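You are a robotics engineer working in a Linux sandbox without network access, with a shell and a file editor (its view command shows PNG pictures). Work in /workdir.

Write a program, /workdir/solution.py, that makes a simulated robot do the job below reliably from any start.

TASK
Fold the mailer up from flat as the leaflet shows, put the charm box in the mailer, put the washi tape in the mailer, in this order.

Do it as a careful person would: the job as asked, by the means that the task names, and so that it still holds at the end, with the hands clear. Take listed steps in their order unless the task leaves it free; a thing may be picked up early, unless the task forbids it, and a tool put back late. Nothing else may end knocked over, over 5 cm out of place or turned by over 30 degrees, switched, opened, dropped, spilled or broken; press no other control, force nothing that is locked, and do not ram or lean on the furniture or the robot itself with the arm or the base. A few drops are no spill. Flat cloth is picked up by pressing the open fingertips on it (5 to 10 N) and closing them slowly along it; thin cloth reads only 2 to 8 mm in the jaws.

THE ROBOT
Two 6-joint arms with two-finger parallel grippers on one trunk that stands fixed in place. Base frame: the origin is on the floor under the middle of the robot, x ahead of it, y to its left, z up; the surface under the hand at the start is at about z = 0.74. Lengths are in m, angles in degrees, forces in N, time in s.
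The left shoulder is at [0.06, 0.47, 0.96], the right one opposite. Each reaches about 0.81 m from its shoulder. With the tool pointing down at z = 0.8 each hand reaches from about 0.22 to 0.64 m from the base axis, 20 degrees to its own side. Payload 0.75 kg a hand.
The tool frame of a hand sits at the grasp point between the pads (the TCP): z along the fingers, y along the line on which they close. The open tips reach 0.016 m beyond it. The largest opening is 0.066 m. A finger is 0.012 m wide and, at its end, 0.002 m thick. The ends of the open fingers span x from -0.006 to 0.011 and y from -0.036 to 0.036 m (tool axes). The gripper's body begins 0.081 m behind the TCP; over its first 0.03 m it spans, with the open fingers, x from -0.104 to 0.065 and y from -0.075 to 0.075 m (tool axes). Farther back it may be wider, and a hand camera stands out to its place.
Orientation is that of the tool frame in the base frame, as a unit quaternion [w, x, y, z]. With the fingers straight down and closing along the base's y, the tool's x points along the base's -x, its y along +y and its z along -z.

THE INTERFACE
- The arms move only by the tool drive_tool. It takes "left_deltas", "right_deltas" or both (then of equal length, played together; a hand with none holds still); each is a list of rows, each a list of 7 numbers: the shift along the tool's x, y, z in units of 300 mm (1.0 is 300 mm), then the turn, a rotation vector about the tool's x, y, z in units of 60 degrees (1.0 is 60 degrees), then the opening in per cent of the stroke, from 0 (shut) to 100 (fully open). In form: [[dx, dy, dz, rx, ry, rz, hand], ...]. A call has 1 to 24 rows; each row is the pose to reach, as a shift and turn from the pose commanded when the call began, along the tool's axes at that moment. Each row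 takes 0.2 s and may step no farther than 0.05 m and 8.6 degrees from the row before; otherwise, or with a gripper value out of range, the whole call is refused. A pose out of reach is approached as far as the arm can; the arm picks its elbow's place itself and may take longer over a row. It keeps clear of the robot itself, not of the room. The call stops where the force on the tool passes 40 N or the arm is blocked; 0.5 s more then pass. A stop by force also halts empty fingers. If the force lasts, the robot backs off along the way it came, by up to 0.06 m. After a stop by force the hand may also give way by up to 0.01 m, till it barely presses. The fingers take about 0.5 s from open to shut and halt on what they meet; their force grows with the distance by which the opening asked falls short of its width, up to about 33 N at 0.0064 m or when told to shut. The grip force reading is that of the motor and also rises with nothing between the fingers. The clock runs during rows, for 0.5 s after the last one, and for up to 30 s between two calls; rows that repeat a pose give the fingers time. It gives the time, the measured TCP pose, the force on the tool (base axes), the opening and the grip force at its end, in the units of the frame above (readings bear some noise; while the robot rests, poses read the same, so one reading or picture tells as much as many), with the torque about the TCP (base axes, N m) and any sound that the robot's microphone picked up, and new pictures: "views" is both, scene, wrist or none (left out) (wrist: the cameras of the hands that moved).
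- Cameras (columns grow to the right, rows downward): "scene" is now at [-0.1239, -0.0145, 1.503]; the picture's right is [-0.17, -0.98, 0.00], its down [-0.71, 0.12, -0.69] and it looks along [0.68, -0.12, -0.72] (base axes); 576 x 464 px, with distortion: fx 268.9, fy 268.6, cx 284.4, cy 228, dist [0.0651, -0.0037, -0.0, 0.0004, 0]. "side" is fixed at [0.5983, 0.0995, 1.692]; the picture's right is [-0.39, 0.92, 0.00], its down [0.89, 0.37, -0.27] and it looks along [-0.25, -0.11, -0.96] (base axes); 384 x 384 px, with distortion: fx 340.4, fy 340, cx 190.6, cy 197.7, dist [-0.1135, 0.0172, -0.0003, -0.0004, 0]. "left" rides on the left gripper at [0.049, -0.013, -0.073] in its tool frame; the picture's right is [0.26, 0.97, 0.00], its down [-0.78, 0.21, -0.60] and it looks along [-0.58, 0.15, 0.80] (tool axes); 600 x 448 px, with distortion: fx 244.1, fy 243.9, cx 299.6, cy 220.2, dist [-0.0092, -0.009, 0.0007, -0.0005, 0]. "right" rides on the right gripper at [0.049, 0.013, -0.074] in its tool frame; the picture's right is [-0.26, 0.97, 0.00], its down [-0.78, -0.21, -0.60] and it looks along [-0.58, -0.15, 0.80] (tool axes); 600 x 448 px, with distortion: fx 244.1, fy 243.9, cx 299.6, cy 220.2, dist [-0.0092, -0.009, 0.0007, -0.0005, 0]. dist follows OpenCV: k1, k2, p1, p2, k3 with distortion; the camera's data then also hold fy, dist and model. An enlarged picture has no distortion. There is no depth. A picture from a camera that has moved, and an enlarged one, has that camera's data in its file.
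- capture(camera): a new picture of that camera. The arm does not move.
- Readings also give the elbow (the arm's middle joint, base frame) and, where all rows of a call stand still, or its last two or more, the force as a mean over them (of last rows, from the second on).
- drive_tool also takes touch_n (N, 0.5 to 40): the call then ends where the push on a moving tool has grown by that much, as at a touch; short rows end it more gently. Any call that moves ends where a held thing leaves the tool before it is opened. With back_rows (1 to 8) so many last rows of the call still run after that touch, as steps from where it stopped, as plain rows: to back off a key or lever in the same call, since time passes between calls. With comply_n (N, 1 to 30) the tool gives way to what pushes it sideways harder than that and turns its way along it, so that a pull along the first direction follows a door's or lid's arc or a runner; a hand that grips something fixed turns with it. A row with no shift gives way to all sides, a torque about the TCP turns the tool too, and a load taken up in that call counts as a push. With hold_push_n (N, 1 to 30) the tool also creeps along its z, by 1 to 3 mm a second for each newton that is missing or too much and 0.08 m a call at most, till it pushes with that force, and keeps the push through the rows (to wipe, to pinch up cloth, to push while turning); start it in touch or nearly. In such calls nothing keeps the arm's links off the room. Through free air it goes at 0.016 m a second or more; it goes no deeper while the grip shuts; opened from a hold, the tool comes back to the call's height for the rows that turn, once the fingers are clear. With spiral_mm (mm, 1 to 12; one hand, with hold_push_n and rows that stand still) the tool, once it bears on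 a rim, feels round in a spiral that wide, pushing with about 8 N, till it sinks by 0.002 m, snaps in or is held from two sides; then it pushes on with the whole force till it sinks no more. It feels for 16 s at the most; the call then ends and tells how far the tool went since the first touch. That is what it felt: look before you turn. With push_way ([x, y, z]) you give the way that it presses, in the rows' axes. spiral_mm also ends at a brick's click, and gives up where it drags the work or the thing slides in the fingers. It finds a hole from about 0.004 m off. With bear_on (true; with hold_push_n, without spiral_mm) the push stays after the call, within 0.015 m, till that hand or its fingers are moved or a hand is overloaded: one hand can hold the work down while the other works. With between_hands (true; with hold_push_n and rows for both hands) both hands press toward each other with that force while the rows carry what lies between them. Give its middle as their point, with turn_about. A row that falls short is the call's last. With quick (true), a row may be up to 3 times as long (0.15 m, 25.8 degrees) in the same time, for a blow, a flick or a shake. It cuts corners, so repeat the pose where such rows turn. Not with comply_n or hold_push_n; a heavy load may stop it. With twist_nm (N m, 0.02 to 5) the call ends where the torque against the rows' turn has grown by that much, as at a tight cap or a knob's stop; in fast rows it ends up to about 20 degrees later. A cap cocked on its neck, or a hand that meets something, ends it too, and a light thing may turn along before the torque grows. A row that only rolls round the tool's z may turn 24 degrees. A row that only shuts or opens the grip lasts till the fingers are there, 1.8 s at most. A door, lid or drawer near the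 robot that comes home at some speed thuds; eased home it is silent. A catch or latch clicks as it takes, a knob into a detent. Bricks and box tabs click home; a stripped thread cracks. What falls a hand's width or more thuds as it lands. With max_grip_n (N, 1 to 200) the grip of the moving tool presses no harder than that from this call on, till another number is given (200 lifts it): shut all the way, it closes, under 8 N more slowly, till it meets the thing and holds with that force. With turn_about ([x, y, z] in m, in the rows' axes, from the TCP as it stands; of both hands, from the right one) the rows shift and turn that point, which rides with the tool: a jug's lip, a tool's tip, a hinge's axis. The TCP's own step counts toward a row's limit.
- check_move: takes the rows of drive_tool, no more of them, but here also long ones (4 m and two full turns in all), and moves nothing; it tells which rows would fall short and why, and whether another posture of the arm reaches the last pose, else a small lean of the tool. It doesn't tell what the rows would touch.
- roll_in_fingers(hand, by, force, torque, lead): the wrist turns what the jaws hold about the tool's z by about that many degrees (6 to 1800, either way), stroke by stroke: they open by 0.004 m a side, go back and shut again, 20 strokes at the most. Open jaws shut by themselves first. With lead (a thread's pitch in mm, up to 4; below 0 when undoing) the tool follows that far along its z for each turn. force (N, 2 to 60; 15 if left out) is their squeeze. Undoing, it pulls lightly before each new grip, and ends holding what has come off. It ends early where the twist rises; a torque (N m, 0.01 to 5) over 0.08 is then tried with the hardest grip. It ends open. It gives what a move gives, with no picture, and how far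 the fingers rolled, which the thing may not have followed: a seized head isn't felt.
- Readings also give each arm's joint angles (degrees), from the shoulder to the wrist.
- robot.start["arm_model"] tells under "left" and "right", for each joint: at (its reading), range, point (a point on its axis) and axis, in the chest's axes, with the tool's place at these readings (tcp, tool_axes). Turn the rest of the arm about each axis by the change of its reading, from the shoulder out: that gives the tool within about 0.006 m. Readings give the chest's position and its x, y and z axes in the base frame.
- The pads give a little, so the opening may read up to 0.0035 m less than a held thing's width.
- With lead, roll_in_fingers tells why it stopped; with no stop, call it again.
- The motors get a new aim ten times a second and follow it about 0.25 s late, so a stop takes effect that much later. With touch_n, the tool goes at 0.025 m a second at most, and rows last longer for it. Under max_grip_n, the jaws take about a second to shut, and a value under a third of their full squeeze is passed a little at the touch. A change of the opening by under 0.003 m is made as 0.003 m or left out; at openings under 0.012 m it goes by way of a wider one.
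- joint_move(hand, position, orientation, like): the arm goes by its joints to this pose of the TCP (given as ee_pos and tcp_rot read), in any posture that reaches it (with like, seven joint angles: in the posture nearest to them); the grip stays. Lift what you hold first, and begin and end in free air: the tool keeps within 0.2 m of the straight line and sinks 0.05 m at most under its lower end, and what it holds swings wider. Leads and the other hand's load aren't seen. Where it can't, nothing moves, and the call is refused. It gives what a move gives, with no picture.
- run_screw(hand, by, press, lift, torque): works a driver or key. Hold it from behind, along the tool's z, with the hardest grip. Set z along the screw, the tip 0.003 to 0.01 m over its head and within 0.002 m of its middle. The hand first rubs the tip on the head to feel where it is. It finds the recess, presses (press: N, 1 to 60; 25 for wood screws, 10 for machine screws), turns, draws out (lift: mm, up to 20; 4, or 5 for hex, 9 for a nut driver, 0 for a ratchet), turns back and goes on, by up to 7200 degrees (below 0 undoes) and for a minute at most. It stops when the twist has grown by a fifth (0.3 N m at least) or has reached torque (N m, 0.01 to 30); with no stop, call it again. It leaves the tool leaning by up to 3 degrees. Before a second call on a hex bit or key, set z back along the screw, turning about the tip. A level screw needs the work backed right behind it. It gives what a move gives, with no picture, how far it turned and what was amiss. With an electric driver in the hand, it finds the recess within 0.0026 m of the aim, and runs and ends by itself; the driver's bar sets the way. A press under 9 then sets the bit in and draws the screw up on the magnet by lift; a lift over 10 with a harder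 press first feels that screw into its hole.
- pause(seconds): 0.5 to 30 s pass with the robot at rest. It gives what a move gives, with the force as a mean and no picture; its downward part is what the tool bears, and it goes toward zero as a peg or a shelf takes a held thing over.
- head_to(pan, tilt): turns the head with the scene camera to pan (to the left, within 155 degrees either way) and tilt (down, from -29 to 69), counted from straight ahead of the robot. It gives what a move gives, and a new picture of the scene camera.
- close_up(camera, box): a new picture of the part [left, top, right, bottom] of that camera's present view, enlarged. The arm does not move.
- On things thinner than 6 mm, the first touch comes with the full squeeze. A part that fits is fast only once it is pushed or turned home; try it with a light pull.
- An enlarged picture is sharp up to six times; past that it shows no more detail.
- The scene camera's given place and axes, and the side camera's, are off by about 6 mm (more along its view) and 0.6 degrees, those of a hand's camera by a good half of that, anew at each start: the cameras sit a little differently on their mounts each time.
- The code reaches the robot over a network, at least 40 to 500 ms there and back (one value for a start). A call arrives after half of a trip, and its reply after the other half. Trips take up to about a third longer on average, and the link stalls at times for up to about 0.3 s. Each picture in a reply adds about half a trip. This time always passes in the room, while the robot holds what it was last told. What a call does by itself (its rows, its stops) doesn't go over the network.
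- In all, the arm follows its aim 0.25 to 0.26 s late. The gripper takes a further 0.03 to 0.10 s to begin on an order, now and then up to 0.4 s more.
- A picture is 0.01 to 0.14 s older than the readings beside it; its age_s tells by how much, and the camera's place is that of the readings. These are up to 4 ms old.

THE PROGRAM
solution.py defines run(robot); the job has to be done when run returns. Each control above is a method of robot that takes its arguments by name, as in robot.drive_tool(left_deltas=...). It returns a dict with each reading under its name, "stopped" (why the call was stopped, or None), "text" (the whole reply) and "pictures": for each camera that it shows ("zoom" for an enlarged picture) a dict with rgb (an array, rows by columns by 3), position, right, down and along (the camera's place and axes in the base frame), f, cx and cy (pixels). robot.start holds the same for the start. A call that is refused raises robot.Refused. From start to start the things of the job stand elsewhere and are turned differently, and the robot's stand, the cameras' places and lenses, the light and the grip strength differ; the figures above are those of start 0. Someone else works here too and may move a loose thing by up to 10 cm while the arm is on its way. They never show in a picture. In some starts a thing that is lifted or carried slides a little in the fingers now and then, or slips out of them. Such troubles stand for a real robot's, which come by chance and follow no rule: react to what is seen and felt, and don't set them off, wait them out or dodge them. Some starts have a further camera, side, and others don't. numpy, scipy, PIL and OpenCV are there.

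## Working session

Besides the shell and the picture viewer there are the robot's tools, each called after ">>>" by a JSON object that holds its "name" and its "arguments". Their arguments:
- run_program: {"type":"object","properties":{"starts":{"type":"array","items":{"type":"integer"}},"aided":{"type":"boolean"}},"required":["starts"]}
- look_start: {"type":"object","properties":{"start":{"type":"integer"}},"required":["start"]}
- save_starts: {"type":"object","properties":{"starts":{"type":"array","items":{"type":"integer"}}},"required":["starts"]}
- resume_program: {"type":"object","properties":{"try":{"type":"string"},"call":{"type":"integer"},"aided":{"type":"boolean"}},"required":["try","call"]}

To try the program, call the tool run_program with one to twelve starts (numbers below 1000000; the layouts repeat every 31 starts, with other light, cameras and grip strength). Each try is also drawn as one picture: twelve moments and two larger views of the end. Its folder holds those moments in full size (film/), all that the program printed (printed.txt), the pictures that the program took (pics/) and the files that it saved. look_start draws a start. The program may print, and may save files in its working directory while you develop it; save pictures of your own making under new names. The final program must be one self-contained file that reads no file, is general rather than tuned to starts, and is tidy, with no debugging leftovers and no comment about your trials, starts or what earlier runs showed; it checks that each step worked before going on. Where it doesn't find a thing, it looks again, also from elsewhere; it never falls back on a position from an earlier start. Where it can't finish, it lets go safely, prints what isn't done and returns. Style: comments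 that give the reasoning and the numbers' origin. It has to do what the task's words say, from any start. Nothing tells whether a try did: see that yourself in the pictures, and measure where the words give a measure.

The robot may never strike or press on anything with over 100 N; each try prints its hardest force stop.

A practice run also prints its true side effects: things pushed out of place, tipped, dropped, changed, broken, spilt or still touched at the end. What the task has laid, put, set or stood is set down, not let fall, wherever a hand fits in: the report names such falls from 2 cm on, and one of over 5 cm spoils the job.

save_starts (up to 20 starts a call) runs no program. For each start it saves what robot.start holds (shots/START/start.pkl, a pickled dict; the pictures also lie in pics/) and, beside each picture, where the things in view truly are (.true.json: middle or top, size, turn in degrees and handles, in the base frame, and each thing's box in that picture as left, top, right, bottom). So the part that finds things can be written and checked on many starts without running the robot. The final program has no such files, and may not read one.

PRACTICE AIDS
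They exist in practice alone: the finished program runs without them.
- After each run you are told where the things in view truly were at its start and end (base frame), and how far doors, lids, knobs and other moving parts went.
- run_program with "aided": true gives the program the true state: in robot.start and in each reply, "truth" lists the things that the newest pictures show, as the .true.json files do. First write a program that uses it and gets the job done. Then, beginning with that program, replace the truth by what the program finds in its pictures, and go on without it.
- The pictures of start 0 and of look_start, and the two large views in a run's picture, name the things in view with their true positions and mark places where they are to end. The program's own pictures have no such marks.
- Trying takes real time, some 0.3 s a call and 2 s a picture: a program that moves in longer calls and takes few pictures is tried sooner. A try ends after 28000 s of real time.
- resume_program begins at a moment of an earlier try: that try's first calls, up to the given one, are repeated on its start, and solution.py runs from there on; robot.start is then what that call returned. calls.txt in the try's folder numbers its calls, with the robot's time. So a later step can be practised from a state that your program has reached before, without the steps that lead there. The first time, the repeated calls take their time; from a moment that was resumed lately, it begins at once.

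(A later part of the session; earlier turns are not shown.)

```bash
cd /workdir/dev; cat kin.py; cat rig2.py
```

```text
import numpy as np, time, pickle, cv2
from scipy.spatial.transform import Rotation as Rot
np.set_printoptions(precision=4,suppress=True,linewidth=200)
def q2R(q): return Rot.from_quat([q[1],q[2],q[3],q[0]]).as_matrix()
def R2q(R):
    x,y,z,w=Rot.from_matrix(R).as_quat(); return [float(w),float(x),float(y),float(z)]
def rv(R): return cv2.Rodrigues(np.ascontiguousarray(R))[0].ravel()
def ex(v): return cv2.Rodrigues(np.asarray(v,float))[0]
def unit(v):
    v=np.asarray(v,float); return v/np.linalg.norm(v)
def frame(z,y):
    z=unit(z); y=np.asarray(y,float); y=unit(y-z*(y@z)); return np.column_stack([np.cross(y,z),y,z])
def Rz(a): c,s=np.cos(a),np.sin(a); return np.array([[c,-s,0],[s,c,0],[0,0,1]])
def Ry(a): c,s=np.cos(a),np.sin(a); return np.array([[c,0,s],[0,1,0],[-s,0,c]])
def Rx(a): c,s=np.cos(a),np.sin(a); return np.array([[1,0,0],[0,c,-s],[0,s,c]])
DOWN=frame([0,0,-1],[0,1,0])
SG={'left':-1,'right':1}
L1,OFF,L2,L3=np.hypot(.06,.3),np.arctan2(.06,.3),.3,.1997
LO=np.radians([-175,-104,13,-175,-105,-175]); HI=np.radians([175,70,178,175,126,175])
def shoulder(h): return np.array([.06,-.47*SG[h],.96])
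def chain(h,q):
    s=SG[h]; A=Rz(s*q[0]); B=A@Ry(q[1]); C=B@Ry(q[2]); D=C@Rz(s*q[3]); E=D@Ry(q[4]); F=E@Rz(s*q[5])
    o=shoulder(h); e=o+B@[.06,0,.3]; w=e+C[:,2]*L2; p=w+F[:,2]*L3
    return p,F,np.array([o,o,e,w,w,w]),np.array([s*A[:,2],B[:,1],C[:,1],s*D[:,2],E[:,1],s*F[:,2]])
def fk(h,q): return chain(h,q)[:2]
def jac(h,q):
    p,_,o,a=chain(h,q); return np.vstack([np.cross(a,p-o).T,a.T])
def ik(h,p,R,near=None):
    """returns q, margin (rad; <0 where out of range)"""
    s=SG[h]; d=p-L3*R[:,2]-shoulder(h); r=np.hypot(d[0],d[1]); D=np.linalg.norm(d)
    c=(D*D-L1*L1-L2*L2)/(2*L1*L2); bend=np.arccos(np.clip(c,-1,1))
    up=np.arctan2(r,d[2])-np.arctan2(L2*np.sin(bend),L1+L2*np.cos(bend))
    q=np.array([s*np.arctan2(d[1],d[0]),up-OFF,bend+OFF,0,0,0])
    W=(Rz(s*q[0])@Ry(q[1]+q[2])).T@R
    a=np.arctan2(W[1,2],W[0,2]); b=np.arccos(np.clip(W[2,2],-1,1)); g=np.arctan2(W[2,1],-W[2,0])
    wrap=lambda x:(x+np.pi)%(2*np.pi)-np.pi
    sols=[np.r_[q[:3],s*a,b,s*g],np.r_[q[:3],wrap(s*a+np.pi),-b,wrap(s*g+np.pi)]]
    if near is None: q=sols[0]
    else:
        sols=[near+wrap(x-near) for x in sols]; q=min(sols,key=lambda x:np.abs(x-near).sum())
    return q,min((q-LO).min(),(HI-q).min(),1-c if c>1 else 9)
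def jr(r,h): return np.radians(np.delete(r[h+'_joint angles'],2))
LOG=[]; TRACE=[]; STATES={}; RESUME=None; G=[]; TXT=open('log.txt','w')
def say(*a): print(*a,file=TXT,flush=True)
DZ={'left':np.array([0,0,.0045]),'right':np.array([0,0,.0008])}
TABLE=.74; TIP=.016; STROKE=.066
SAG=np.radians([0,.14,.16,.6,.5,0]); FRIC=np.radians([.22,.75,.52,.25,.2,.35]); KJ=np.array([100,220,200,15,35,12.])
def grav(h,q):
    p,F,o,a=chain(h,q); e,w=o[2],o[3]; t=np.zeros(6)
    for m,c,n in((0.8,(o[0]+e)/2,2),(0.9,(e+w)/2,3),(0.9,w+F[:,2]*.07,6)):
        t[:n]+=(np.cross(c-o[:n],[0,0,-9.81*m])*a[:n]).sum(1)
    return t
class Arm:
    def __init__(s,h,r):
        s.h=h; s.cgap=STROKE; s.off=np.zeros(6); s.dir=np.zeros(6); s.trim=np.zeros(6)
        s.read(r); s.cmd=(s.rp,s.rR); s.q=s.rq.copy(); s.gap=float(np.clip(r[h+'_finger_gap'],0,STROKE)); s.F=np.zeros(3)
    def read(s,r):
        h=s.h; s.rp=np.array(r[h+'_ee_pos'],float); s.rR=q2R(r[h+'_tcp_rot']); s.rq=ik(h,s.rp,s.rR,jr(r,h))[0]; s.rgap=r[h+'_finger_gap']; s.rF=r[h+'_force']
    def true(s):
        p,R=fk(s.h,s.rq+s.off); return p-DZ[s.h],R
    def aim(s):
        p,R=fk(s.h,s.q); return p-DZ[s.h],R
    def row(s,p,R,F,lever=np.zeros(3)):
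        q,m=ik(s.h,p+DZ[s.h],R,s.q)
        s.dir=np.clip(s.dir+(q-s.q)/np.radians(.15),-1,1); s.q=q
        c=q-s.off-SAG*grav(s.h,q)+FRIC*s.dir+s.trim+jac(s.h,q).T@np.r_[F,np.cross(R@lever,F)]/KJ
        TRACE.append((s.h,c,p,R))
        if m<0 or (c>HI).any() or (c<LO).any(): s.bad=np.round(np.degrees(c))
        return fk(s.h,np.clip(c,LO+.002,HI-.002))
class W:
    """waypoint: fingertip position, rotation, gap, finger (-1,0,1), force"""
    def __init__(s,tip,R,gap=0.,finger=0,F=(0,0,0),cgap=None,joints=False):
        s.joints=joints; s.cgap=gap if cgap is None else cgap; s.tip=np.array(tip,float); s.R=R; s.gap=gap; s.lever=np.array([0,finger*gap/2,TIP]); s.F=np.array(F,float)
class Rig:
    def __init__(s,robot):
        s.robot=robot; s.arm={h:Arm(h,robot.start) for h in SG}; s.n=0; s.c=np.zeros(3); s.M=np.eye(3); s.truth={}
        s.note(robot.start,'start'); s.n=0
    def note(s,r,tag=''):
        s.n+=1
        for h,a in s.arm.items():
            if h+'_ee_pos' in r: a.read(r)
        LOG.append((tag,{h:a.cmd for h,a in s.arm.items()},r))
        if r.get('pictures') and 'truth' in r:
            T={t['name']:t for t in r['truth']}; s.truth=T
            o={''.join(w[0] for w in n.split()[1:]).upper():t['now'] for n,t in T.items() if 'now' in t}
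            m=T.get('mailer',{})
            say(f"   #{s.n} {tag} truth",m.get('centre'),m.get('yaw'),m.get('tilt'),' '.join(f'{k}={v:.1f}' for k,v in sorted(o.items()) if abs(v)>1.5 and k in SHOW))
        for l in r['text'].split('\n'):
            if 'sound' in l or 'click' in l or 'thud' in l: say('   ',l)
        return r
    def snap(s): STATES[s.n]=pickle.dumps(({h:a.__dict__ for h,a in s.arm.items()},s.n,s.c,s.M,s.truth))
    def zoom(s,tag='',box=(175,140,395,316)): s.snap(); return s.note(s.robot.close_up(camera='scene',box=list(box)),tag)
    def setM(s,x,y,yaw): s.c=np.array([x,y,TABLE]); s.M=Rz(yaw)
    def jm(s,h,p,R):
        s.snap(); a=s.arm[h]; r=s.robot.joint_move(hand=h,position=list(map(float,p)),orientation=R2q(R)); a.cmd=(np.array(p,float),R); s.note(r,'jm'); a.q=a.rq+a.off; a.dir[:]=0; a.F=np.zeros(3)
    def split(s,rows):
        out={h:[] for h in rows}; prev={h:s.arm[h].cmd for h in rows}
        for i in range(len(next(iter(rows.values())))):
            n=int(np.ceil(max(max(np.linalg.norm(rows[h][i][0]-prev[h][0])/.048,np.degrees(np.linalg.norm(rv(prev[h][1].T@rows[h][i][1])))/8.3,1) for h in rows)))
            for h in rows:
                (p0,R0),(p,R,g)=prev[h],rows[h][i]
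                out[h]+=[(p0+(p-p0)*k/n,R0@ex(rv(R0.T@R)*k/n),g) for k in range(1,n+1)]; prev[h]=(p,R)
        return out
    def move(s,tag='',views='none',step=0.025,ang=6.0,hold=0,**kw):
        s.snap(); paths={h:kw.pop(h) for h in SG if h in kw}
        nw=len(next(iter(paths.values()))); rows={h:[] for h in paths}
        for h in paths: s.arm[h].bad=None
        for i in range(nw):
            n=1; seg={}
            for h in paths:
                a=s.arm[h]; w=paths[h][i]; p0,R0=a.aim(); t0=p0+R0@w.lever; t1=s.c+s.M@w.tip; dr=rv(R0.T@s.M@w.R)
                seg[h]=(t0,t1,R0,dr,a.F,s.M@w.F,w)
                n=max(n,np.linalg.norm(t1-t0)/step,np.degrees(np.linalg.norm(dr))/ang,np.linalg.norm(s.M@w.F-a.F)/4)
            goal={}
            for h,(t0,t1,R0,dr,F0,F1,w) in seg.items():
                if w.joints:
                    a=s.arm[h]; R=s.M@w.R; goal[h]=(a.q.copy(),ik(h,t1-R@w.lever+DZ[h],R)[0]); n=max(n,np.degrees(np.abs(goal[h][1]-goal[h][0]).max())/7)
            n=int(np.ceil(n-1e-6))
            for h,(t0,t1,R0,dr,F0,F1,w) in seg.items():
                a=s.arm[h]
                for k in np.arange(1,n+1)/n:
                    if h in goal:
                        p,R=fk(h,goal[h][0]+(goal[h][1]-goal[h][0])*k); rows[h].append((*a.row(p-DZ[h],R,F1),w.cgap)); continue
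                    R=R0@ex(dr*k); rows[h].append((*a.row(t0+(t1-t0)*k-R@w.lever,R,F0+(F1-F0)*k,w.lever),w.cgap))
                a.F=F1; a.gap=w.gap; a.cgap=w.cgap
        for h in paths:
            rows[h]+=[rows[h][-1]]*hold
            if s.arm[h].bad is not None: say('UNREACHABLE',tag,h,s.arm[h].bad)
        rows=s.split(rows); N=len(next(iter(rows.values()))); b=0; tries=0
        while b<N:
            args={}
            for h in rows:
                p0,R0=s.arm[h].cmd
                args[h+'_deltas']=[[*map(float,R0.T@(p-p0)/0.3),*map(float,np.degrees(rv(R0.T@R))/60),float(np.clip(g/STROKE*100,0,100))] for p,R,g in rows[h][b:b+24]]
            r=s.robot.drive_tool(views=views if b+24>=N else 'none',**args,**kw)
            for h in rows: s.arm[h].cmd=rows[h][b:b+24][-1][:2]
            s.note(r,tag)
            extra=[l for l in r['text'].split('\n') if 'short' in l]
            if extra: say('   ',extra)
            if r['stopped'] or extra:
                old={h:s.arm[h].cmd for h in SG}
                for h in (SG if r['stopped'] else paths): a=s.arm[h]; a.cmd=fk(h,a.rq-SAG*grav(h,a.rq+a.off))
                if r['stopped'] and 'held thing' in r['stopped'] and tries<4:
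                    tries+=1; k=int(r['stopped'].split('row ')[1].split()[0]); say('   resumed after',r['stopped'][:30])
                    n=len(next(iter(rows.values())))-(b+k-1)
                    rows={h:rows[h][b+k-1:] if h in rows else [(*old[h],s.arm[h].cgap)]*n for h in SG}
                    rows=s.split(rows); N=len(rows['left']); b=0; continue
                for h in (SG if r['stopped'] else paths): a=s.arm[h]; a.q=a.rq+a.off; a.F=np.zeros(3)
                break
            b+=24
        for h in paths:
            a=s.arm[h]; w=paths[h][-1]; p,R=a.true(); t=s.M.T@(p+R@w.lever-s.c)
            say(f"#{s.n} {tag} {h[0]} t={r.get('t')} tip={np.round(t*1000).astype(int)} err={np.round((t-w.tip)*1000).astype(int)} rot={np.degrees(np.linalg.norm(rv(R.T@s.M@w.R))):.1f} F={a.rF} gap={a.rgap*1000:.1f}/{r[h+'_gripper_force']:.0f} q1={np.degrees(a.rq[1]):.0f} q4={np.degrees(a.rq[4]):.0f}",r['stopped'] or '')
        return r
def dump():
    G[0].snap(); pickle.dump(STATES,open('states.pkl','wb')); pickle.dump(LOG,open('log.pkl','wb'))
def tool(h,pitch,lean,roll=0):
    """pitch: tip towards +x; lean: tip towards the mailer's middle; roll about the tool's z; jaws close along x at roll 0"""
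    s=-SG[h]; p,l,r=np.radians([pitch,lean,roll])
    return Ry(-p)@Rx(-s*l)@Rz(s*r)@frame([0,0,-1],[s,0,0])
OFFS={'left':[2.1,-0.4,0.6,-3.6,-2.3,1.1],'right':[-0.9,0.5,-1.,1.6,1.9,-0.8]}
def setup(robot):
    if RESUME:
        import base64
        g=Rig.__new__(Rig); g.robot=robot; A,g.n,g.c,g.M,g.truth=pickle.loads(base64.b64decode(RESUME)); g.arm={}
        for h in A: g.arm[h]=Arm.__new__(Arm); g.arm[h].__dict__=A[h]
        G.append(g); return g
    g=Rig(robot); G.append(g)
    for h in SG: g.arm[h].off=np.radians(OFFS[h]); g.arm[h].q=g.arm[h].rq+g.arm[h].off
    return g
def pose_from_truth(g):
    A=[];B=[]
    for n,t in g.truth.items():
        if 'pivot' in t and n.endswith(('outer wall','k wall','t wall')):
            A.append(complex(.0665*(('back' in n)-('front' in n)),.1083*(('left' in n)-('right' in n)))); B.append(complex(*t['pivot'][:2]))
    A.append(0);B.append(complex(*g.truth['mailer']['centre'][:2]))
    A,B=np.array(A),np.array(B); w=np.sum((B-B.mean())*np.conj(A-A.mean())); w/=abs(w); c=B.mean()-w*A.mean()
    g.setM(c.real,c.imag,np.angle(w)); say('mailer',g.c,np.degrees(np.angle(w)))
def tipnow(g,h,w):
    p,R=g.arm[h].true(); return g.M.T@(p+R@w.lever-g.c)
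def drag(g,x,y,yaw):
    P=lambda z,F=0:{h:[W([0,-.15*SG[h],z],tool(h,10,20),F=(0,0,-F))] for h in SG}
    g.move('above',**P(.03))
    g.move('down',**P(.004),step=.008)
    g.move('press',**P(.004,4))
    g.setM(x,y,yaw)
    g.move('drag',**P(.004,4),step=.01)
    g.move('rel',**P(.004,0))
    g.move('up',**P(.04))
    g.zoom(); pose_from_truth(g)

def ty(h,lean,pitch=10):
    """jaws along y, tip leaning to the middle"""
    s=-SG[h]
    return Rx(-s*np.radians(lean))@Ry(-np.radians(pitch))@DOWN
def wz(g,h,tag,box=(150,150,450,400)):
    return g.note(g.robot.close_up(camera=h,box=list(box)),tag)
def look(g,tag=''):
    g.zoom(tag); pose_from_truth(g)
OTHER={'left':'right','right':'left'}

def away(g):
    g.move('away',**{k:[W([0,-SG[k]*.2,.14],tool(k,10,20))] for k in SG},step=.04)
    look(g)
```

```bash
cd /workdir/dev; cat s2.py s3.py s4.py s5.py
```

```text
cs=lambda a:np.array([np.cos(np.radians(a)),np.sin(np.radians(a))])
def ang(g,n): return g.truth.get('mailer '+n,{}).get('now',np.nan)
cat=lambda *a:{h:sum((x[h] for x in a),[]) for h in a[0]}
L=.0615; FLIP=Rz(np.pi)
def J(w): w.joints=True; return w
def ear1(g,h,side=1,N=5.5,lean=25,top=44):
    o=OTHER[h]; s=-SG[h]; H=holder(g,o,side*.093,0.05)
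    def P(a,d=0,z=0,N=0,Fz=0):
        c,n=cs(a); L=.0602+d
        return W([side*.093,s*(.1048+L*c),z+L*n],ty(h,lean,0),.034,s,(0,-s*N*c,-Fz-N*n*.5))
    g.move('above',**{h:[J(P(0,.009,.1))],o:[J(H(.1))]},step=.04)
    g.move('down',**{h:[P(0,.009,.04),P(0,.009,.008),P(0,.009),P(0,.009,Fz=1)],o:[H(.04),H(.011),H(.003),H(.003,14)]},step=.02)
    g.move('push',**{h:[P(0,Fz=1),P(0,N=N+1,Fz=2)],o:[H(.003,14),H(.003,14,0,s*N*.5)]},step=.005)
    A=[x for x in (0,2,4,6,9,12,15,18,21,24,28,32,36,40) if x<top]+[top]
    g.move('lift',**{h:[P(a,N=N*min(1,1.3-a/top)) for a in A],o:[H(.003,14,0,s*N*.5*min(1,1.3-a/top)) for a in A]},step=.01,hold=1)
    g.zoom()
    g.move('rel',**{h:[P(top-10,.012),P(top-10,.012,.02),P(top-10,.012,.08)],o:[H(.003,10),H(.003),H(.1)]},step=.025)
    look(g)
def spin(side,a,p,R):
    """turn a pose about the long wall's hinge"""
    Q=Ry(-side*np.radians(a)); o=np.array([side*.0665,0,.0015]); return o+Q@(np.array(p)-o),Q@R
def holder(g,h,v,u):
    return lambda z,F=0,Fx=0,Fy=0:W([v,-SG[h]*u,z],ty(h,35,5),0,0,(Fx,Fy,-F))
def crank(g,h,side,H,top=58,e=45,beta=10):
    s=-SG[h]; o=OTHER[h]; R=ty(h,90-e,-10 if side>0 else 20); v=side*.1
    d=np.array([0,s*cs(e)[0],cs(e)[1]]); grip=np.array([v,s*.1048,.0015])+.028*d
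    K=lambda u,z:W([v,s*u,z],R,.034,s)
    g.move('pre',**{h:[J(K(.18,.12))],o:[J(H(.1))]},step=.04)
    g.move('under',**{h:[K(.18,.04),K(.18,.007),K(.155,.006),K(.143,.007)],o:[H(.04),H(.012),H(.003),H(.003,12)]},step=.02)
    g.move('pinch',**{h:[W(grip,R,.003,cgap=0)]},step=.008,hold=2); g.zoom()
    def C(a,T=0,gap=.003,cg=0,out=0):
        p,Q=spin(side,a,grip+out*d,R); return W(p,Q,gap,0,(-side*T*cs(a)[1],0,T*cs(a)[0]),cgap=cg)
    g.move('crank',**{h:[C(a,min(a/14,1)*4) for a in (7,14,25,35,45,top)]},ang=5); g.zoom()
    rest=.62*(top-14)
    g.move('back',**{h:[C(rest+3)]},ang=5)
    g.move('open',**{h:[C(rest+3,0,.04,.04),C(rest+3,0,.04,.04),C(rest+3,0,.04,.04,.08)]},step=.02); g.zoom()
    return rest
def unbend(g,h,side,rest):
    def P(e,z=0,F=0):
        p,_=spin(side,rest,[side*.088,-SG[h]*(.1048+.05*cs(e)[0]),.003+.05*cs(e)[1]],np.eye(3))
        return W(p+[0,0,z],ty(h,10,5),0,0,(0,0,-F))
    g.move('unbend',**{h:[J(P(22,.06))]},step=.04)
    g.move('unbend',**{h:[P(22,.008),P(10),P(-3,0,1.5)]},step=.015); g.zoom()
    g.move('up',**{h:[P(10),P(10,.08)]},step=.025); g.zoom()
def over(g,h,side,H,rest,top=152,u=.04,lean=25,p0=12,gap=.045):
    s=-SG[h]; o=OTHER[h]; fing=side*s
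    def P(v,z,T=0,a=0,pitch=0):
        return W([side*(.0665+v),s*u,z+.0015],tool(h,-side*pitch,lean),gap,fing,(-side*T*cs(a)[1],0,T*cs(a)[0]))
    def edge(a,drop,T):
        c=L*cs(a); return P(c[0]-drop*np.tan(np.radians(p0-4))+.0015,c[1]-drop,T,a,p0)
    def face(a,r,T,pitch=0,b=None):
        c=r*cs(a)+.0015*np.array([cs(a)[1],-cs(a)[0]]); return P(*c,T,b or a,pitch)
    g.move('pre',**{h:[J(P(L+.012,.1,pitch=p0)),P(L+.012,.008,pitch=p0)]},step=.03)
    g.move('raise',**{h:[edge(rest,L*cs(rest)[1]-.008,0),edge(40,.019,1.5),edge(55,.018,3),edge(70,.015,3.3),face(88,.05,3.5)],o:[H(.003,14,side*k) for k in (0,1,2,2,2)]},step=.012); g.zoom()
    for A in (((102,4,.05),(112,5.5,.05),(122,6,.05),(135,6,.052)),((145,10,.054),(top,13,.054))):
        g.move('over',**{h:[face(a,r,T,b=a+8) for a,T,r in A],o:[H(.003,14,side*.5*T*cs(a+8)[1]) for a,T,r in A]},step=.012,hold=2); g.zoom()
    g.move('off',**{h:[face(130,.05,2.5),face(105,.05,1),face(85,.05,0),face(70,.05,0),face(78,.11,0)],o:[H(.003,14,side*1)]+[H(.003,12)]*4},step=.02); g.zoom()
def hup(g,o,H):
    g.move('hup',**{o:[H(.003),H(.1)]},step=.03); look(g)
def wall(g,h,side):
    o=OTHER[h]
    ear1(g,h,side)
    H=holder(g,o,-side*.015,.05)
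    rest=crank(g,h,side,H); pose_from_truth(g)
    unbend(g,h,side,rest-1)
    over(g,h,side,H,rest-2)
    hup(g,o,H)
def holder2(g,h,v,u,lean):
    return lambda z,F=0,Fx=0,Fy=0:W([v,-SG[h]*u,z],ty(h,lean,5),0,0,(Fx,Fy,-F))
def hon(g,o,H,F=14):
    g.move('hold',**{o:[J(H(.11)),H(.04),H(.011),H(.003),H(.003,F)]},step=.03)
def tuck(g,h,side,lean=30,z0=.014):
    s=-SG[h]; R=tool(h,0,lean)
    def P(v,u,z,gap,f,F=(0,0,0),cgap=None): return W([side*v,s*u,z],R,gap,f*side*s,F,cgap)
    def E(e,gap,f,d=.038,T=1.5):
        c,n=cs(e); u=.1048+d*c+.0015*n+.0048*np.clip(e/15,-1,1); v=.0665-d*n+.0015*c
        return P(v,u,z0,gap,f,(-side*T*c,-s*T*n,0))
    g.move('pre',**{h:[J(P(.115,.14,.1,STROKE,1)),P(.115,.14,z0,STROKE,1)]},step=.03)
    g.move('swing',**{h:[E(-30,STROKE,1,T=0),E(0,.055,1),E(25,.045,1),E(50,.045,1),E(75,.045,1),E(95,.045,1),E(115,.045,1)]},step=.015); g.zoom()
    g.move('back',**{h:[E(90,.045,1,T=0),E(55,.045,1,T=0),P(.04,.155,.085,STROKE,1),P(.028,.155,.085,STROKE,-1),P(.028,.155,z0,STROKE,-1)]},step=.025); g.zoom()
    g.move('fold',**{h:[E(70,STROKE,-1,.042,0),E(95,STROKE,-1,.042),E(120,.055,-1,.042),E(140,.04,-1,.042),E(155,.028,-1,.042)]},step=.015); g.zoom()
    g.move('pinch',**{h:[P(.0635,.07,z0,.008,0,cgap=0)]},step=.015,hold=2); g.zoom()
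    g.move('open',**{h:[P(.0635,.07,z0,.008,0,cgap=.03),E(140,.04,-1,.042,0),E(115,STROKE,-1,.042,0),E(85,STROKE,-1,.042,0),P(.025,.125,.1,STROKE,-1)]},step=.02); g.zoom()
def chainpt(a,b,c,r):
    """point r along the inner wall's centre plane, and its direction angle"""
    return np.array([.1083,.0015])+.063*cs(a)+.0067*cs(a+b)+r*cs(a+b+c)
def flap(g,h,H,N=4.5,lean=25):
    o=OTHER[h]; s=-SG[h]
    def P(t,d=0,z=0,N=0,Fz=0):
        u,zz=chainpt(t,t,t*.8,.058+d)
        return W([0,s*u,zz-.0015+z],ty(h,lean,0),.034,s,(0,-s*N,-Fz))
    g.move('above',**{h:[J(P(0,.009,.1)),P(0,.009,.04),P(0,.009,.008),P(0,.009),P(0,.009,Fz=1)]},step=.02)
    g.move('push',**{h:[P(0,Fz=1),P(0,N=N,Fz=2)],o:[H(.003,14),H(.003,14,0,s*N*.5)]},step=.005); g.zoom()
    for A in ((0,.7,1.4,2,3,4,5.5,7),(9,11,13,16,19,22,25,28)):
        g.move('lift',**{h:[P(a,N=N*min(1,1.2-a/28)) for a in A],o:[H(.003,14,0,s*N*.5*min(1,1.2-a/28)) for a in A]},step=.01,hold=1)
        g.zoom()
    g.move('rel',**{h:[P(20,.006),P(14,.015),P(14,.03,.04)],o:[H(.003,14)]*3},step=.025); g.zoom()
def roll(g,h,H):
    o=OTHER[h]; s=-SG[h]
    def P(a,psi,r,lean,gap,T=0):
        d=a+psi; n=cs(d-90); u,z=chainpt(a,psi/2,psi/2,r)+.0015*n
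        return W([0,s*u,z],ty(h,lean,0),gap,-s,(0,-s*T*n[0],-T*n[1]))
    T=lambda u,z,lean=40:W([0,s*u,z],ty(h,lean,0),0,-s)
    g.move('under',**{h:[T(.262,.06),T(.262,.01),T(.215,.01)]},step=.02)
    g.move('raise',**{h:[P(a,p,.035,40,0,1.2) for a,p in ((20,20),(35,20),(50,20),(65,20),(80,20),(90,25))]},step=.02); g.zoom()
    for A in (((50,30,.04),(75,25,.05),(95,20,.052)),((120,12,.046),(145,6,.036)),((165,2,.024),)):
        g.move('roll',**{h:[P(90,p,.04,lean,gap,3 if p<90 else 1 if p<100 else 0) for p,lean,gap in A]},step=.012,hold=1); g.zoom()
    K=lambda z,gap,cg:W([0,s*.105,z],ty(h,0,0),gap,0,cgap=cg)
    g.move('pinch',**{h:[K(.023,.01,0)]},step=.01,hold=3); g.zoom()
    g.move('open',**{h:[K(.023,.03,.03),K(.023,.04,.04),K(.1,.04,.04)]},step=.03); g.zoom()
def flap(g,h,H,N=4.5,lean=25,want=4.5):
    o=OTHER[h]; s=-SG[h]
    def P(t,d=0,z=0,N=0,Fz=0):
        u,zz=chainpt(t,t,t*.8,.058+d)
        return W([0,s*u,zz-.0015+z],ty(h,lean,0),.034,s,(0,-s*N,-Fz))
    g.move('above',**{h:[J(P(0,.009,.1)),P(0,.009,.04),P(0,.009,.008),P(0,.009),P(0,.009,Fz=1)]},step=.02)
    r=g.move('push',**{h:[P(0,Fz=1),P(0,N=N,Fz=2)],o:[H(.003,14),H(.003,14,0,s*N*.5)]},step=.005)
    for i in range(4):
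        f=r[h+'_gripper_force']; say('N',N,'reading',f)
        if f>=want-.5: break
        N+=min(2,(want-f)*.9)
        r=g.move('push',**{h:[P(0,N=N,Fz=2)],o:[H(.003,14,0,s*N*.5)]},step=.005)
    g.zoom()
    for A in ((0,.7,1.4,2,3,4,5.5,7),(9,11,13,16,19,22,25,28)):
        g.move('lift',**{h:[P(a,N=N*min(1,1.2-a/28)) for a in A],o:[H(.003,14,0,s*N*.5*min(1,1.2-a/28)) for a in A]},step=.01,hold=1)
        g.zoom()
    g.move('rel',**{h:[P(20,.006),P(14,.015),P(14,.03,.04)],o:[H(.003,14)]*3},step=.025); g.zoom()
def roll(g,h,H):
    o=OTHER[h]; s=-SG[h]
    def P(a,psi,r,lean,gap,T=0):
        b=min(psi*.85,97) if a==90 else psi/2
        d=a+psi; n=cs(d-90); u,z=chainpt(a,b,psi-b,r)+.0015*n
        return W([0,s*u,z],ty(h,lean,0),gap,-s,(0,-s*T*n[0],-T*n[1]))
    T=lambda u,z,lean=35:W([0,s*u,z],ty(h,lean,0),0,-s)
    g.move('under',**{h:[T(.25,.06),T(.25,.012),T(.215,.012)]},step=.02)
    g.move('raise',**{h:[P(a,p,.035,35,0,1.2) for a,p in ((20,20),(35,20),(50,20),(65,20),(80,20),(90,25))]},step=.02); g.zoom()
    g.move('roll',**{h:[P(90,50,.04,30,.04,3),P(90,75,.045,25,.05,3),P(90,100,.049,18,.06,1)]},step=.012); g.zoom()
    g.move('hup',**{o:[H(.003),H(.09),J(W([0,-s*.2,.13],ty(o,20,0)))]},step=.03); g.zoom()
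    g.move('roll',**{h:[P(90,p,.05,lean,gap) for p,lean,gap in ((120,10,.054),(140,2,.043),(155,0,.032))]},step=.012,hold=1); g.zoom()
    K=lambda z,gap,cg,lean=0,u=.104:W([0,s*u,z],ty(h,lean,0),gap,0,cgap=cg)
    for cg in (.013,.009,.006):
        g.move('pinch',**{h:[K(.017,.01,cg)]},step=.01,hold=2); g.zoom()
    g.move('open',**{h:[K(.017,.03,.03),K(.017,.04,.04),K(.1,.04,.04)]},step=.03); g.zoom()
def seat(g,h):
    s=-SG[h]; pose_from_truth(g)
    def T(z,F=0,u=.1045,v=0): return W([v,s*u,z],tool(h,0,5),0,0,(0,0,-F))
    g.move('above',**{h:[J(T(.1)),T(.075)]},step=.02)
    g.move('press',**{h:[T(.066,4)]},step=.004,hold=2); g.zoom()
    g.move('up',**{h:[T(.1)]},step=.02); g.zoom()
SHOW=('BW','FW','RIW','ROW','RWT','RBE','RFE')
```

```bash
cd /workdir/dev; for f in e27.py e30.py e31.py e33.py mk.sh res.sh last.sh dry.py d1.py pnp.py rect.py cal1.py cal2.py cal3.py cal4.py lay.py; do echo "### $f"; cat $f; done
```

```text
### e27.py
def run(robot):
    g=setup(robot)
    g.note(robot.head_to(pan=0,tilt=55))
    for h in SG: g.jm(h,[0.40,-0.26*SG[h],.90],tool(h,10,20))
    look(g)
    drag(g,.39,0.02,np.radians(7))
    away(g)
    try:
        wall(g,'left',1)
        away(g); drag(g,.465,0,np.radians(-8)); away(g)
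        wall(g,'left',-1)
        for h in ('left','right'):
            o=OTHER[h]; H=holder2(g,o,0,.06,10)
            g.move('park',**{h:[J(W([0,-SG[h]*.2,.13],tool(h,0,30)))]},step=.04)
            hon(g,o,H)
            tuck(g,h,1); tuck(g,h,-1)
            hup(g,o,H)
        for h in ('left','right'):
            o=OTHER[h]; H=holder2(g,o,0,.045,14)
            g.move('park',**{h:[J(W([0,-SG[h]*.24,.13],ty(h,25,0)))]},step=.04)
            hon(g,o,H)
            flap(g,h,H); roll(g,h,H)
            hup(g,o,H)
    finally: dump()
### e30.py
def run(robot):
    g=setup(robot)
    try:
        for h in ('left','right'):
            o=OTHER[h]; H=holder2(g,o,0,.045,14); pose_from_truth(g)
            g.move('park',**{h:[J(W([0,-SG[h]*.24,.13],ty(h,25,0)))]},step=.04)
            hon(g,o,H)
            flap(g,h,H); roll(g,h,H); seat(g,h)
    finally: dump()
### e31.py
def run(robot):
    g=setup(robot); h='right'; s=-1; o='left'; H=holder2(g,o,0,.045,14)
    def P(a,psi,r,lean,gap,T=0):
        b=min(psi*.85,92) if a==90 else psi/2
        d=a+psi; n=cs(d-90); u,z=chainpt(a,b,psi-b,r)+.0015*n
        return W([0,s*u,z],ty(h,lean,0),gap,-s,(0,-s*T*n[0],-T*n[1]))
    K=lambda z,gap,cg,lean=0,u=.104:W([0,s*u,z],ty(h,lean,0),gap,0,cgap=cg)
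    O=lambda z,lean,F=0,gap=.03:W([0,s*.087,z],ty(h,lean,0),gap,s,(0,0,-F))
    I=lambda gap,z=.073:W([0,s*.058,z],ty(h,0,0),gap,-s)
    try:
        g.move('roll',**{h:[P(90,32,.036,34,.012,2),P(90,40,.038,32,.021,2),P(90,50,.04,30,.03,2),P(90,68,.045,22,.03,1.5)]},step=.012); g.zoom()
        for F in (1,5,10):
            g.move('press',**{h:[O(.062,18,F)]},step=.004,hold=1); g.zoom()
        g.move('unpress',**{h:[O(.066,5),I(.03)]},step=.01,hold=1); g.zoom()
        g.move('widen',**{h:[I(x) for x in (.037,.044,.051,.058,.064)]},step=.01,hold=1); g.zoom()
        g.move('roll',**{h:[P(90,p,.05,lean,gap) for p,lean,gap in ((100,8,.064),(112,10,.06),(125,10,.055),(140,8,.049))]},step=.012,hold=1); g.zoom()
        g.move('hup',**{o:[H(.003),H(.09),J(W([0,-s*.2,.13],ty(o,20,0)))]},step=.03); g.zoom()
        g.move('roll',**{h:[P(90,148,.05,4,.04),P(90,155,.05,0,.032)]},step=.012,hold=1); g.zoom()
        for cg in (.014,.009):
            g.move('pinch',**{h:[K(.017,.01,cg)]},step=.01,hold=2); g.zoom()
        g.move('open',**{h:[K(.017,.016,.016)]},step=.03,hold=2); g.zoom()
    finally: dump()
### e33.py
SHOW=('BW','FW','LFE','RFE')
def run(robot):
    g=setup(robot); h='left'; s=1; o='right'; side=-1; H=holder(g,o,-side*.015,.05); u=.04; lean=25; gap=.045; fing=side*s
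    def P(v,z,T=0,a=0,pitch=0):
        return W([side*(.0665+v),s*u,z+.0015],tool(h,-side*pitch,lean),gap,fing,(-side*T*cs(a)[1],0,T*cs(a)[0]))
    def face(a,r,T,pitch=0,b=None):
        c=r*cs(a)+.0015*np.array([cs(a)[1],-cs(a)[0]]); return P(*c,T,b or a,pitch)
    try:
        for a,T in ((145,9),(152,12),(157,15),(162,17),(166,19)):
            g.move('over',**{h:[face(a,.054,T,b=min(a+12,175))],o:[H(.003,12)]},step=.004,hold=1); g.zoom()
        g.move('off',**{h:[face(150,.054,4),face(130,.05,2.5),face(105,.05,1),face(85,.05,0),face(70,.05,0),face(78,.11,0)],o:[H(.003,12)]*6},step=.02); g.zoom()
        g.note(robot.pause(seconds=20)); g.zoom()
    finally: dump()
### mk.sh
#!/bin/bash
cd /workdir/dev; cat "$@" > /workdir/solution.py; python3 -m py_compile /workdir/solution.py
### res.sh
#!/bin/bash
# usage: res.sh RUN CALL files...
R=$1; C=$2; shift; shift
cd /workdir/dev; cat "$@" > /workdir/solution.py
python3 - >> /workdir/solution.py <<P
import pickle,base64,glob
S=pickle.load(open(glob.glob('/workdir/runs/$R*')[0]+'/states.pkl','rb'))
print('RESUME=%r'%base64.b64encode(S[$C]))
P
python3 -m py_compile /workdir/solution.py
### last.sh
#!/bin/bash
ls -d /workdir/runs/* | tail -1
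### dry.py
# dry run: joint ranges per step
import sys,os
os.chdir('/tmp')
src=''.join(open('/workdir/dev/'+f).read() for f in sys.argv[1].split(','))
exec(src)
import pickle as pk
class Fake:
    def __init__(s): s.start=pk.load(open('/workdir/shots/2/start.pkl','rb'))
def dry(x,y,yaw,fn,show=True):
    g=Rig(Fake()); g.setM(x,y,np.radians(yaw)); out=[]
    for h in SG:
        a=g.arm[h]; a.q=ik(h,np.array([.4,-.26*SG[h],.9]),tool(h,10,20))[0]; a.cmd=fk(h,a.q)
    g.zoom=lambda *a,**k:None; globals()['look']=lambda *a,**k:None
    class R:
        def drive_tool(s,**k): return {'text':'','stopped':None,'left_gripper_force':0,'right_gripper_force':0}
    g.robot=R(); mv=g.move
    def move(tag='',**k):
        TRACE.clear(); mv(tag,**k)
        for h in SG:
            Q=np.degrees([c for hh,c,p,R in TRACE if hh==h])
            if len(Q): out.append((tag,h,Q.min(0),Q.max(0)))
    g.move=move; fn(g)
    agg={}
    for tag,h,lo,hi in out:
        k=(tag,h[0]); agg[k]=(np.minimum(agg[k][0],lo),np.maximum(agg[k][1],hi)) if k in agg else (lo,hi)
    return agg
def brief(agg):
    o=[]
    for h in 'lr':
        A=[(k[0],v) for k,v in agg.items() if k[1]==h]
        if not A: continue
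        w=lambda f:max(A,key=lambda kv:f(kv[1]))
        a=w(lambda v:v[1][1]); b=w(lambda v:max(-v[0][3],v[1][3])); c=w(lambda v:-v[0][4]); d=w(lambda v:max(-v[0][5],v[1][5]))
        o.append(f"{h}: q1<{a[1][1][1]:.0f}({a[0]}) |q3|<{max(-b[1][0][3],b[1][1][3]):.0f}({b[0]}) q4>{c[1][0][4]:.0f}({c[0]}) |q5|<{max(-d[1][0][5],d[1][1][5]):.0f}")
    return ' | '.join(o)
exec(open('/workdir/dev/'+sys.argv[2]).read())
### d1.py
H=lambda g,o,side:holder(g,o,-side*.015,.05)
for pose in ((.40,.02,7),(.43,.02,7),(.43,.02,15),(.46,.02,7),(.46,.0,-7)):
    print(pose)
    for name,fn in (('earB',lambda g:ear1(g,'left',1)),('crankB',lambda g:crank(g,'left',1,H(g,'right',1))),('overB',lambda g:over(g,'left',1,H(g,'right',1),22)),
      ('earF',lambda g:ear1(g,'left',-1)),('crankF',lambda g:crank(g,'left',-1,H(g,'right',-1))),('overF',lambda g:over(g,'left',-1,H(g,'right',-1),22)),
      ('tuckL',lambda g:(tuck(g,'left',1),tuck(g,'left',-1))),('tuckR',lambda g:(tuck(g,'right',1),tuck(g,'right',-1)))):
        print('  ',name,brief(dry(*pose,fn)))
### pnp.py
import json,numpy as np,cv2,sys,pickle
from scipy.optimize import least_squares
from scipy.spatial import cKDTree
from scipy.spatial.transform import Rotation as Rot
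from rect import load,proj
np.set_printoptions(precision=4,suppress=True,linewidth=200)
Q=np.array([(0,.128),(.104,.128),(.105,.1265),(.1405,.124),(.165,.111),(.165,.072),(.163,.070),(.108,.0695),(.108,.067),(.1697,.067),(.1697,.0635),(.236,.061),(.236,0)])
OUT=np.vstack([Q,Q[::-1]*[1,-1],Q*[-1,-1],Q[::-1]*[-1,1]])
def dens(P,s=0.0003):
    o=[]
    for a,b in zip(P,np.roll(P,-1,0)):
        n=int(np.linalg.norm(b-a)/s)
        if n: o.append(a+(b-a)*np.arange(n)[:,None]/n)
    return np.vstack(o)
SL=np.array([(.0985,.021),(.103,.021),(.103,.049),(.0985,.049)])
PTS=np.vstack([dens(OUT)]+[dens(SL*[a,b]) for a in(1,-1) for b in(1,-1)])
TREE=cKDTree(PTS)
def rays(c,px):
    K=np.array([[c['f'],0,c['cx']],[0,c.get('fy',c['f']),c['cy']],[0,0,1]])
    n=cv2.undistortPoints(np.asarray(px,float).reshape(-1,1,2),K,np.array(c.get('dist',[0]*5),float)).reshape(-1,2)
    return np.c_[n,np.ones(len(n))]
def edges(c):
    im=cv2.GaussianBlur(c['rgb'].astype(np.float32),(0,0),0.8); r,g,b=im.transpose(2,0,1)
    t=(g+b-2*r)/(r+g+b+20)
    teal=(t>0.15); tab=(t<-0.03)&(r+g+b>150)
    cs,_=cv2.findContours(teal.astype(np.uint8),cv2.RETR_LIST,cv2.CHAIN_APPROX_NONE)
    p=np.vstack([x[:,0] for x in cs if len(x)>20])
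    near=cv2.dilate(tab.astype(np.uint8),np.ones((7,7)))>0
    return p[near[p[:,1],p[:,0]]]
def fit(c,ctr,yaw):
    e=edges(c); d=rays(c,e); R0=np.array([c['right'],c['down'],c['along']]).T; p0=np.array(c['position'])
    M=Rot.from_euler('z',yaw,degrees=True).as_matrix()
    def res(x):
        R=Rot.from_rotvec(x[3:]).as_matrix()@R0; p=p0+x[:3]; D=d@R.T
        t=(0.743-p[2])/np.minimum(D[:,2],-.02); P=(p+D*t[:,None]-ctr)@M
        return np.r_[TREE.query(P[:,:2])[0]/t*c['f'],x[:3]/.01,x[3:]/.05]
    x=np.zeros(6)
    for s in(20,8,3,1): x=least_squares(res,x,loss='cauchy',f_scale=s,x_scale=.01).x
    r=res(x)[:-6]
    return x,np.median(r),(r<2).sum()
if __name__=='__main__':
    L=pickle.load(open(sys.argv[1]+'/log.pkl','rb'))
    for tag,cmd,r in L:
        for k,c in r.get('pictures',{}).items():
            if k in('left','right'):
                x,m,n=fit(c,np.array([.482,-.019,.743]),-91.4)
                tcp=np.array(r[k+'_ee_pos']); R=Rot.from_rotvec(x[3:]).as_matrix()
                t=c['position']+x[:3]+R@(tcp-c['position'])
                print(tag,k,tcp,r[k+'_joint angles'],'tcp err',np.round((t-tcp)*1000,1),'rot',np.round(np.degrees(x[3:]),1),round(m,2),n)
### rect.py
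import json,numpy as np,cv2,sys
def load(f):
    c=json.load(open(f+'.json')); c['rgb']=cv2.imread(f+'.png')[:,:,::-1].copy(); return c
def proj(c,P):
    d=np.asarray(P,float)-np.array(c['position']); z=d@np.array(c['along']); x=d@np.array(c['right'])/z; y=d@np.array(c['down'])/z
    if c.get('dist') is not None:
        k1,k2,p1,p2,k3=c['dist']; r=x*x+y*y; k=1+k1*r+k2*r*r+k3*r**3
        x,y=x*k+2*p1*x*y+p2*(r+2*x*x),y*k+p1*(r+2*y*y)+2*p2*x*y
    return np.stack([c['cx']+c['f']*x,c['cy']+c.get('fy',c['f'])*y],-1)
if __name__=='__main__':
    c=load('/workdir/runs/002_start2/pics/008_zoom')
    s=0.0003
    U,V=np.meshgrid(np.arange(-.27,.27,s),np.arange(.15,-.15,-s))
    a=np.radians(-91.4); u=np.array([np.cos(a),np.sin(a),0]); v=np.cross([0,0,1],u)
    P=np.array([.482,-.019,.743])+U[...,None]*u+V[...,None]*v
    m=proj(c,P).astype(np.float32)
    im=cv2.remap(c['rgb'],m[...,0],m[...,1],cv2.INTER_CUBIC)
    im=np.clip(im*2.0,0,255).astype(np.uint8)
    cv2.imwrite('/workdir/pics/m1.png',im[:,:,::-1])
### cal1.py
from pnp import *
from kin import *
out={}
for st in(2,3,7):
    L=pickle.load(open(f'../runs/004_start{st}/log.pkl','rb'))
    A=[];B=[]
    for tag,cmd,r in L:
        for t in r.get('truth',[]):
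            if 'pivot' in t: 
                n=t['name']; su=1 if 'right' in n else -1 if 'left' in n else 0; sv=1 if 'back' in n else -1 if 'front' in n else 0
                uv={'ear':(.1348,.0967),'outer wall':(.14,0),'inner wall':(.2092,0),'top':(.1748,0),'k wall':(0,.0981),'t wall':(0,.0981)}
                for k in uv:
                    if n.endswith(k): A.append(complex(uv[k][0]*su,uv[k][1]*sv)); B.append(complex(*t['centre'][:2]))
            if t['name']=='mailer': yaw0=t['yaw']
    A,i=np.unique(A,return_index=True); B=np.array(B)[i]
    w=np.sum((B-B.mean())*np.conj(A-A.mean())); w/=abs(w); c=B.mean()-w*A.mean(); yaw=np.degrees(np.angle(w)); print(st,c,yaw,yaw0)
    rec=[]; prev=None
    for tag,cmd,r in L:
        for k,p in r.get('pictures',{}).items():
            if k in SG and tag=='cal':
                x,m,n=fit(p,np.array([c.real,c.imag,.743]),yaw)
                R0=np.array([p['right'],p['down'],p['along']]).T
                rec.append(dict(h=k,x=x,m=m,n=n,cp=p['position'],cR=R0,p=np.array(r[k+'_ee_pos']),R=q2R(r[k+'_tcp_rot']),q=jr(r,k),cmd=cmd[k],F=r[k+'_force']))
    out[st]=rec
pickle.dump(out,open('cal1.pkl','wb'))
### cal2.py
from kin import *
from scipy.optimize import least_squares
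out=pickle.load(open('cal1.pkl','rb'))
for st in out:
  for h in SG:
    rec=[r for r in out[st] if r['h']==h and r['m']<.8 and r['n']>400]
    for r in rec:
        r['q']=ik(h,r['p'],r['R'],r['q'])[0]
        r['tp']=r['cp']+r['x'][:3]; r['tR']=ex(r['x'][3:])@r['cR']
        r['mp']=r['R'].T@(r['cp']-r['p']); r['mR']=r['R'].T@r['cR']
    def res(x):
        o=[]
        for r in rec:
            p,R=fk(h,r['q']+x[:6])
            cp=p+R@(r['mp']+x[6:9]); cR=R@ex(x[9:12])@r['mR']
            o.append(np.r_[(cp-r['tp'])*1000,np.degrees(rv(cR@r['tR'].T))*2])
        return np.r_[np.ravel(o),x[6:9]/.003,x[9:]/.006]
    x=least_squares(res,np.zeros(12),loss='soft_l1',f_scale=2).x
    R=res(x)[:-6].reshape(-1,6)/[1,1,1,2,2,2]
    print(st,h,len(rec),'off',np.round(np.degrees(x[:6]),1),'cam',np.round(x[6:9]*1000,1),np.round(np.degrees(x[9:]),1),'rms',np.round(R.std(0),1))
    if st==2:
      for r in rec:
        Rt=r['tR']@(ex(x[9:12])@r['mR']).T; pt=r['tp']-Rt@(r['mp']+x[6:9])
        q=ik(h,pt,Rt,r['q'])[0]; qc=ik(h,*r['cmd'],r['q'])[0]
        print('   q',np.round(np.degrees(r['q'])),'true-read',np.round(np.degrees(q-r['q']),1),'read-cmd',np.round(np.degrees(r['q']-qc),1))
### cal3.py
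from kin import *
from scipy.optimize import least_squares
def grav(h,q):
    p,F,o,a=chain(h,q); e,w=o[2],o[3]
    pts=[(0.8,(o[0]+e)/2+0*e,2),(0.9,(e+w)/2,3),(0.9,w+F[:,2]*.07,6)]
    t=np.zeros(6)
    for m,c,n in pts:
        for i in range(n): t[i]+=np.cross(c-o[i],[0,0,-9.81*m])@a[i]
    return t
for st in(2,3,7):
  L=pickle.load(open(f'../runs/004_start{st}/log.pkl','rb'))
  for h in SG:
    seq=[];prev=None;q=None
    for tag,cmd,r in L[1:]:
        if h+'_ee_pos' not in r: continue
        if tag=='cal' and h in r['pictures']:
            p0,R0=prev; p,R=cmd[h]; path=[]
            for k in np.linspace(0,1,15):
                q=ik(h,p0+(p-p0)*k,R0@ex(rv(R0.T@R)*k),q)[0]; path.append(q)
            qr=ik(h,np.array(r[h+'_ee_pos']),q2R(r[h+'_tcp_rot']),q)[0]
            seq.append((qlast,np.array(path),np.array([grav(h,x) for x in path]),qr))
        prev=cmd[h]; q=jr(r,h); qlast=q
    def res(x):
        o=[]
        for q0,path,G,qr in seq:
            q=q0.copy()
            for c,g in zip(path,G): q=np.clip(q,c+x[:6]*g-np.abs(x[6:]),c+x[:6]*g+np.abs(x[6:]))
            o.append(np.degrees(q-qr))
        return np.r_[np.ravel(o),x[:6]]
    x=least_squares(res,np.r_[np.zeros(6),np.ones(6)*.005],loss='soft_l1',f_scale=.2).x
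    print(st,h,'sag deg/Nm',np.round(np.degrees(x[:6]),3),'fric',np.round(np.degrees(x[6:]),2),'rms',np.round(res(x)[:-6].reshape(-1,6).std(0),2))
print(grav(h,q))
### cal4.py
from kin import *
def grav(h,q):
    p,F,o,a=chain(h,q); e,w=o[2],o[3]
    pts=[(0.8,(o[0]+e)/2+0*e,2),(0.9,(e+w)/2,3),(0.9,w+F[:,2]*.07,6)]
    t=np.zeros(6)
    for m,c,n in pts:
        for i in range(n): t[i]+=np.cross(c-o[i],[0,0,-9.81*m])@a[i]
    return t
for st in(2,3,7):
  L=pickle.load(open(f'../runs/004_start{st}/log.pkl','rb'))
  for h in SG:
    D=[];T=[];G=[]
    for tag,cmd,r in L[1:]:
        if tag=='cal' and h in r['pictures']:
            q=ik(h,np.array(r[h+'_ee_pos']),q2R(r[h+'_tcp_rot']),jr(r,h))[0]; qc=ik(h,*cmd[h],q)[0]
            D.append(q-qc); T.append(jac(h,q).T@np.r_[r[h+'_force'],r[h+'_torque']]); G.append(grav(h,q))
    D,T,G=map(np.array,(D,T,G)); s=''
    for i in range(6):
        A=np.c_[T[:,i],G[:,i]]; x=np.linalg.lstsq(A,D[:,i],rcond=1e-6)[0]
        s+=f' | K={1/x[0]:.0f} g={np.degrees(x[1]):.2f} r={np.degrees((A@x-D[:,i]).std()):.2f} Tsd={T[:,i].std():.2f}'
    print(st,h,s)
L=pickle.load(open(f'../runs/003_start2/log.pkl','rb'))
for tag,cmd,r in L:
    if tag in('press','release','zero'):
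        h='left';q=ik(h,np.array(r[h+'_ee_pos']),q2R(r[h+'_tcp_rot']),jr(r,h))[0]; qc=ik(h,*cmd[h],q)[0]
        print(tag,np.round(np.degrees(q-qc),2),np.round(jac(h,q).T@np.r_[r[h+'_mean force'],r[h+'_torque']],2))
### lay.py
import sys,pickle,numpy as np,cv2
sys.path.insert(0,'/workdir/dev')
def proj(c,P):
    R=np.array([c['right'],c['down'],c['along']]);X=(P-np.array(c['position']))@R.T
    x=X[...,:2]/X[...,2:]; d=c.get('dist',[0]*5); r2=(x**2).sum(-1,keepdims=True)
    x=x*(1+d[0]*r2+d[1]*r2*r2)
    return x*[c['f'],c.get('fy',c['f'])]+[c['cx'],c['cy']]
ims=[]
for i in range(20):
    s=pickle.load(open(f'shots/{i}/start.pkl','rb')); c=s['pictures']['side']
    xs=np.arange(.75,.15,-.003); ys=np.arange(.55,-.55,-.003)
    P=np.stack([*np.meshgrid(xs,ys,indexing='ij'),np.full((len(xs),len(ys)),.74)],-1)
    uv=proj(c,P).astype(np.float32); im=cv2.remap(np.ascontiguousarray(c['rgb'][...,::-1]),uv[...,0],uv[...,1],cv2.INTER_LINEAR)
    for x in (.3,.44,.6): cv2.line(im,(0,int((.75-x)/.003)),(400,int((.75-x)/.003)),(0,0,255),1)
    cv2.putText(im,str(i),(3,15),0,.5,(0,255,255),1); ims.append(im)
cv2.imwrite('/tmp/m.png',np.vstack([np.hstack(ims[k:k+4]) for k in range(0,20,4)]))
```

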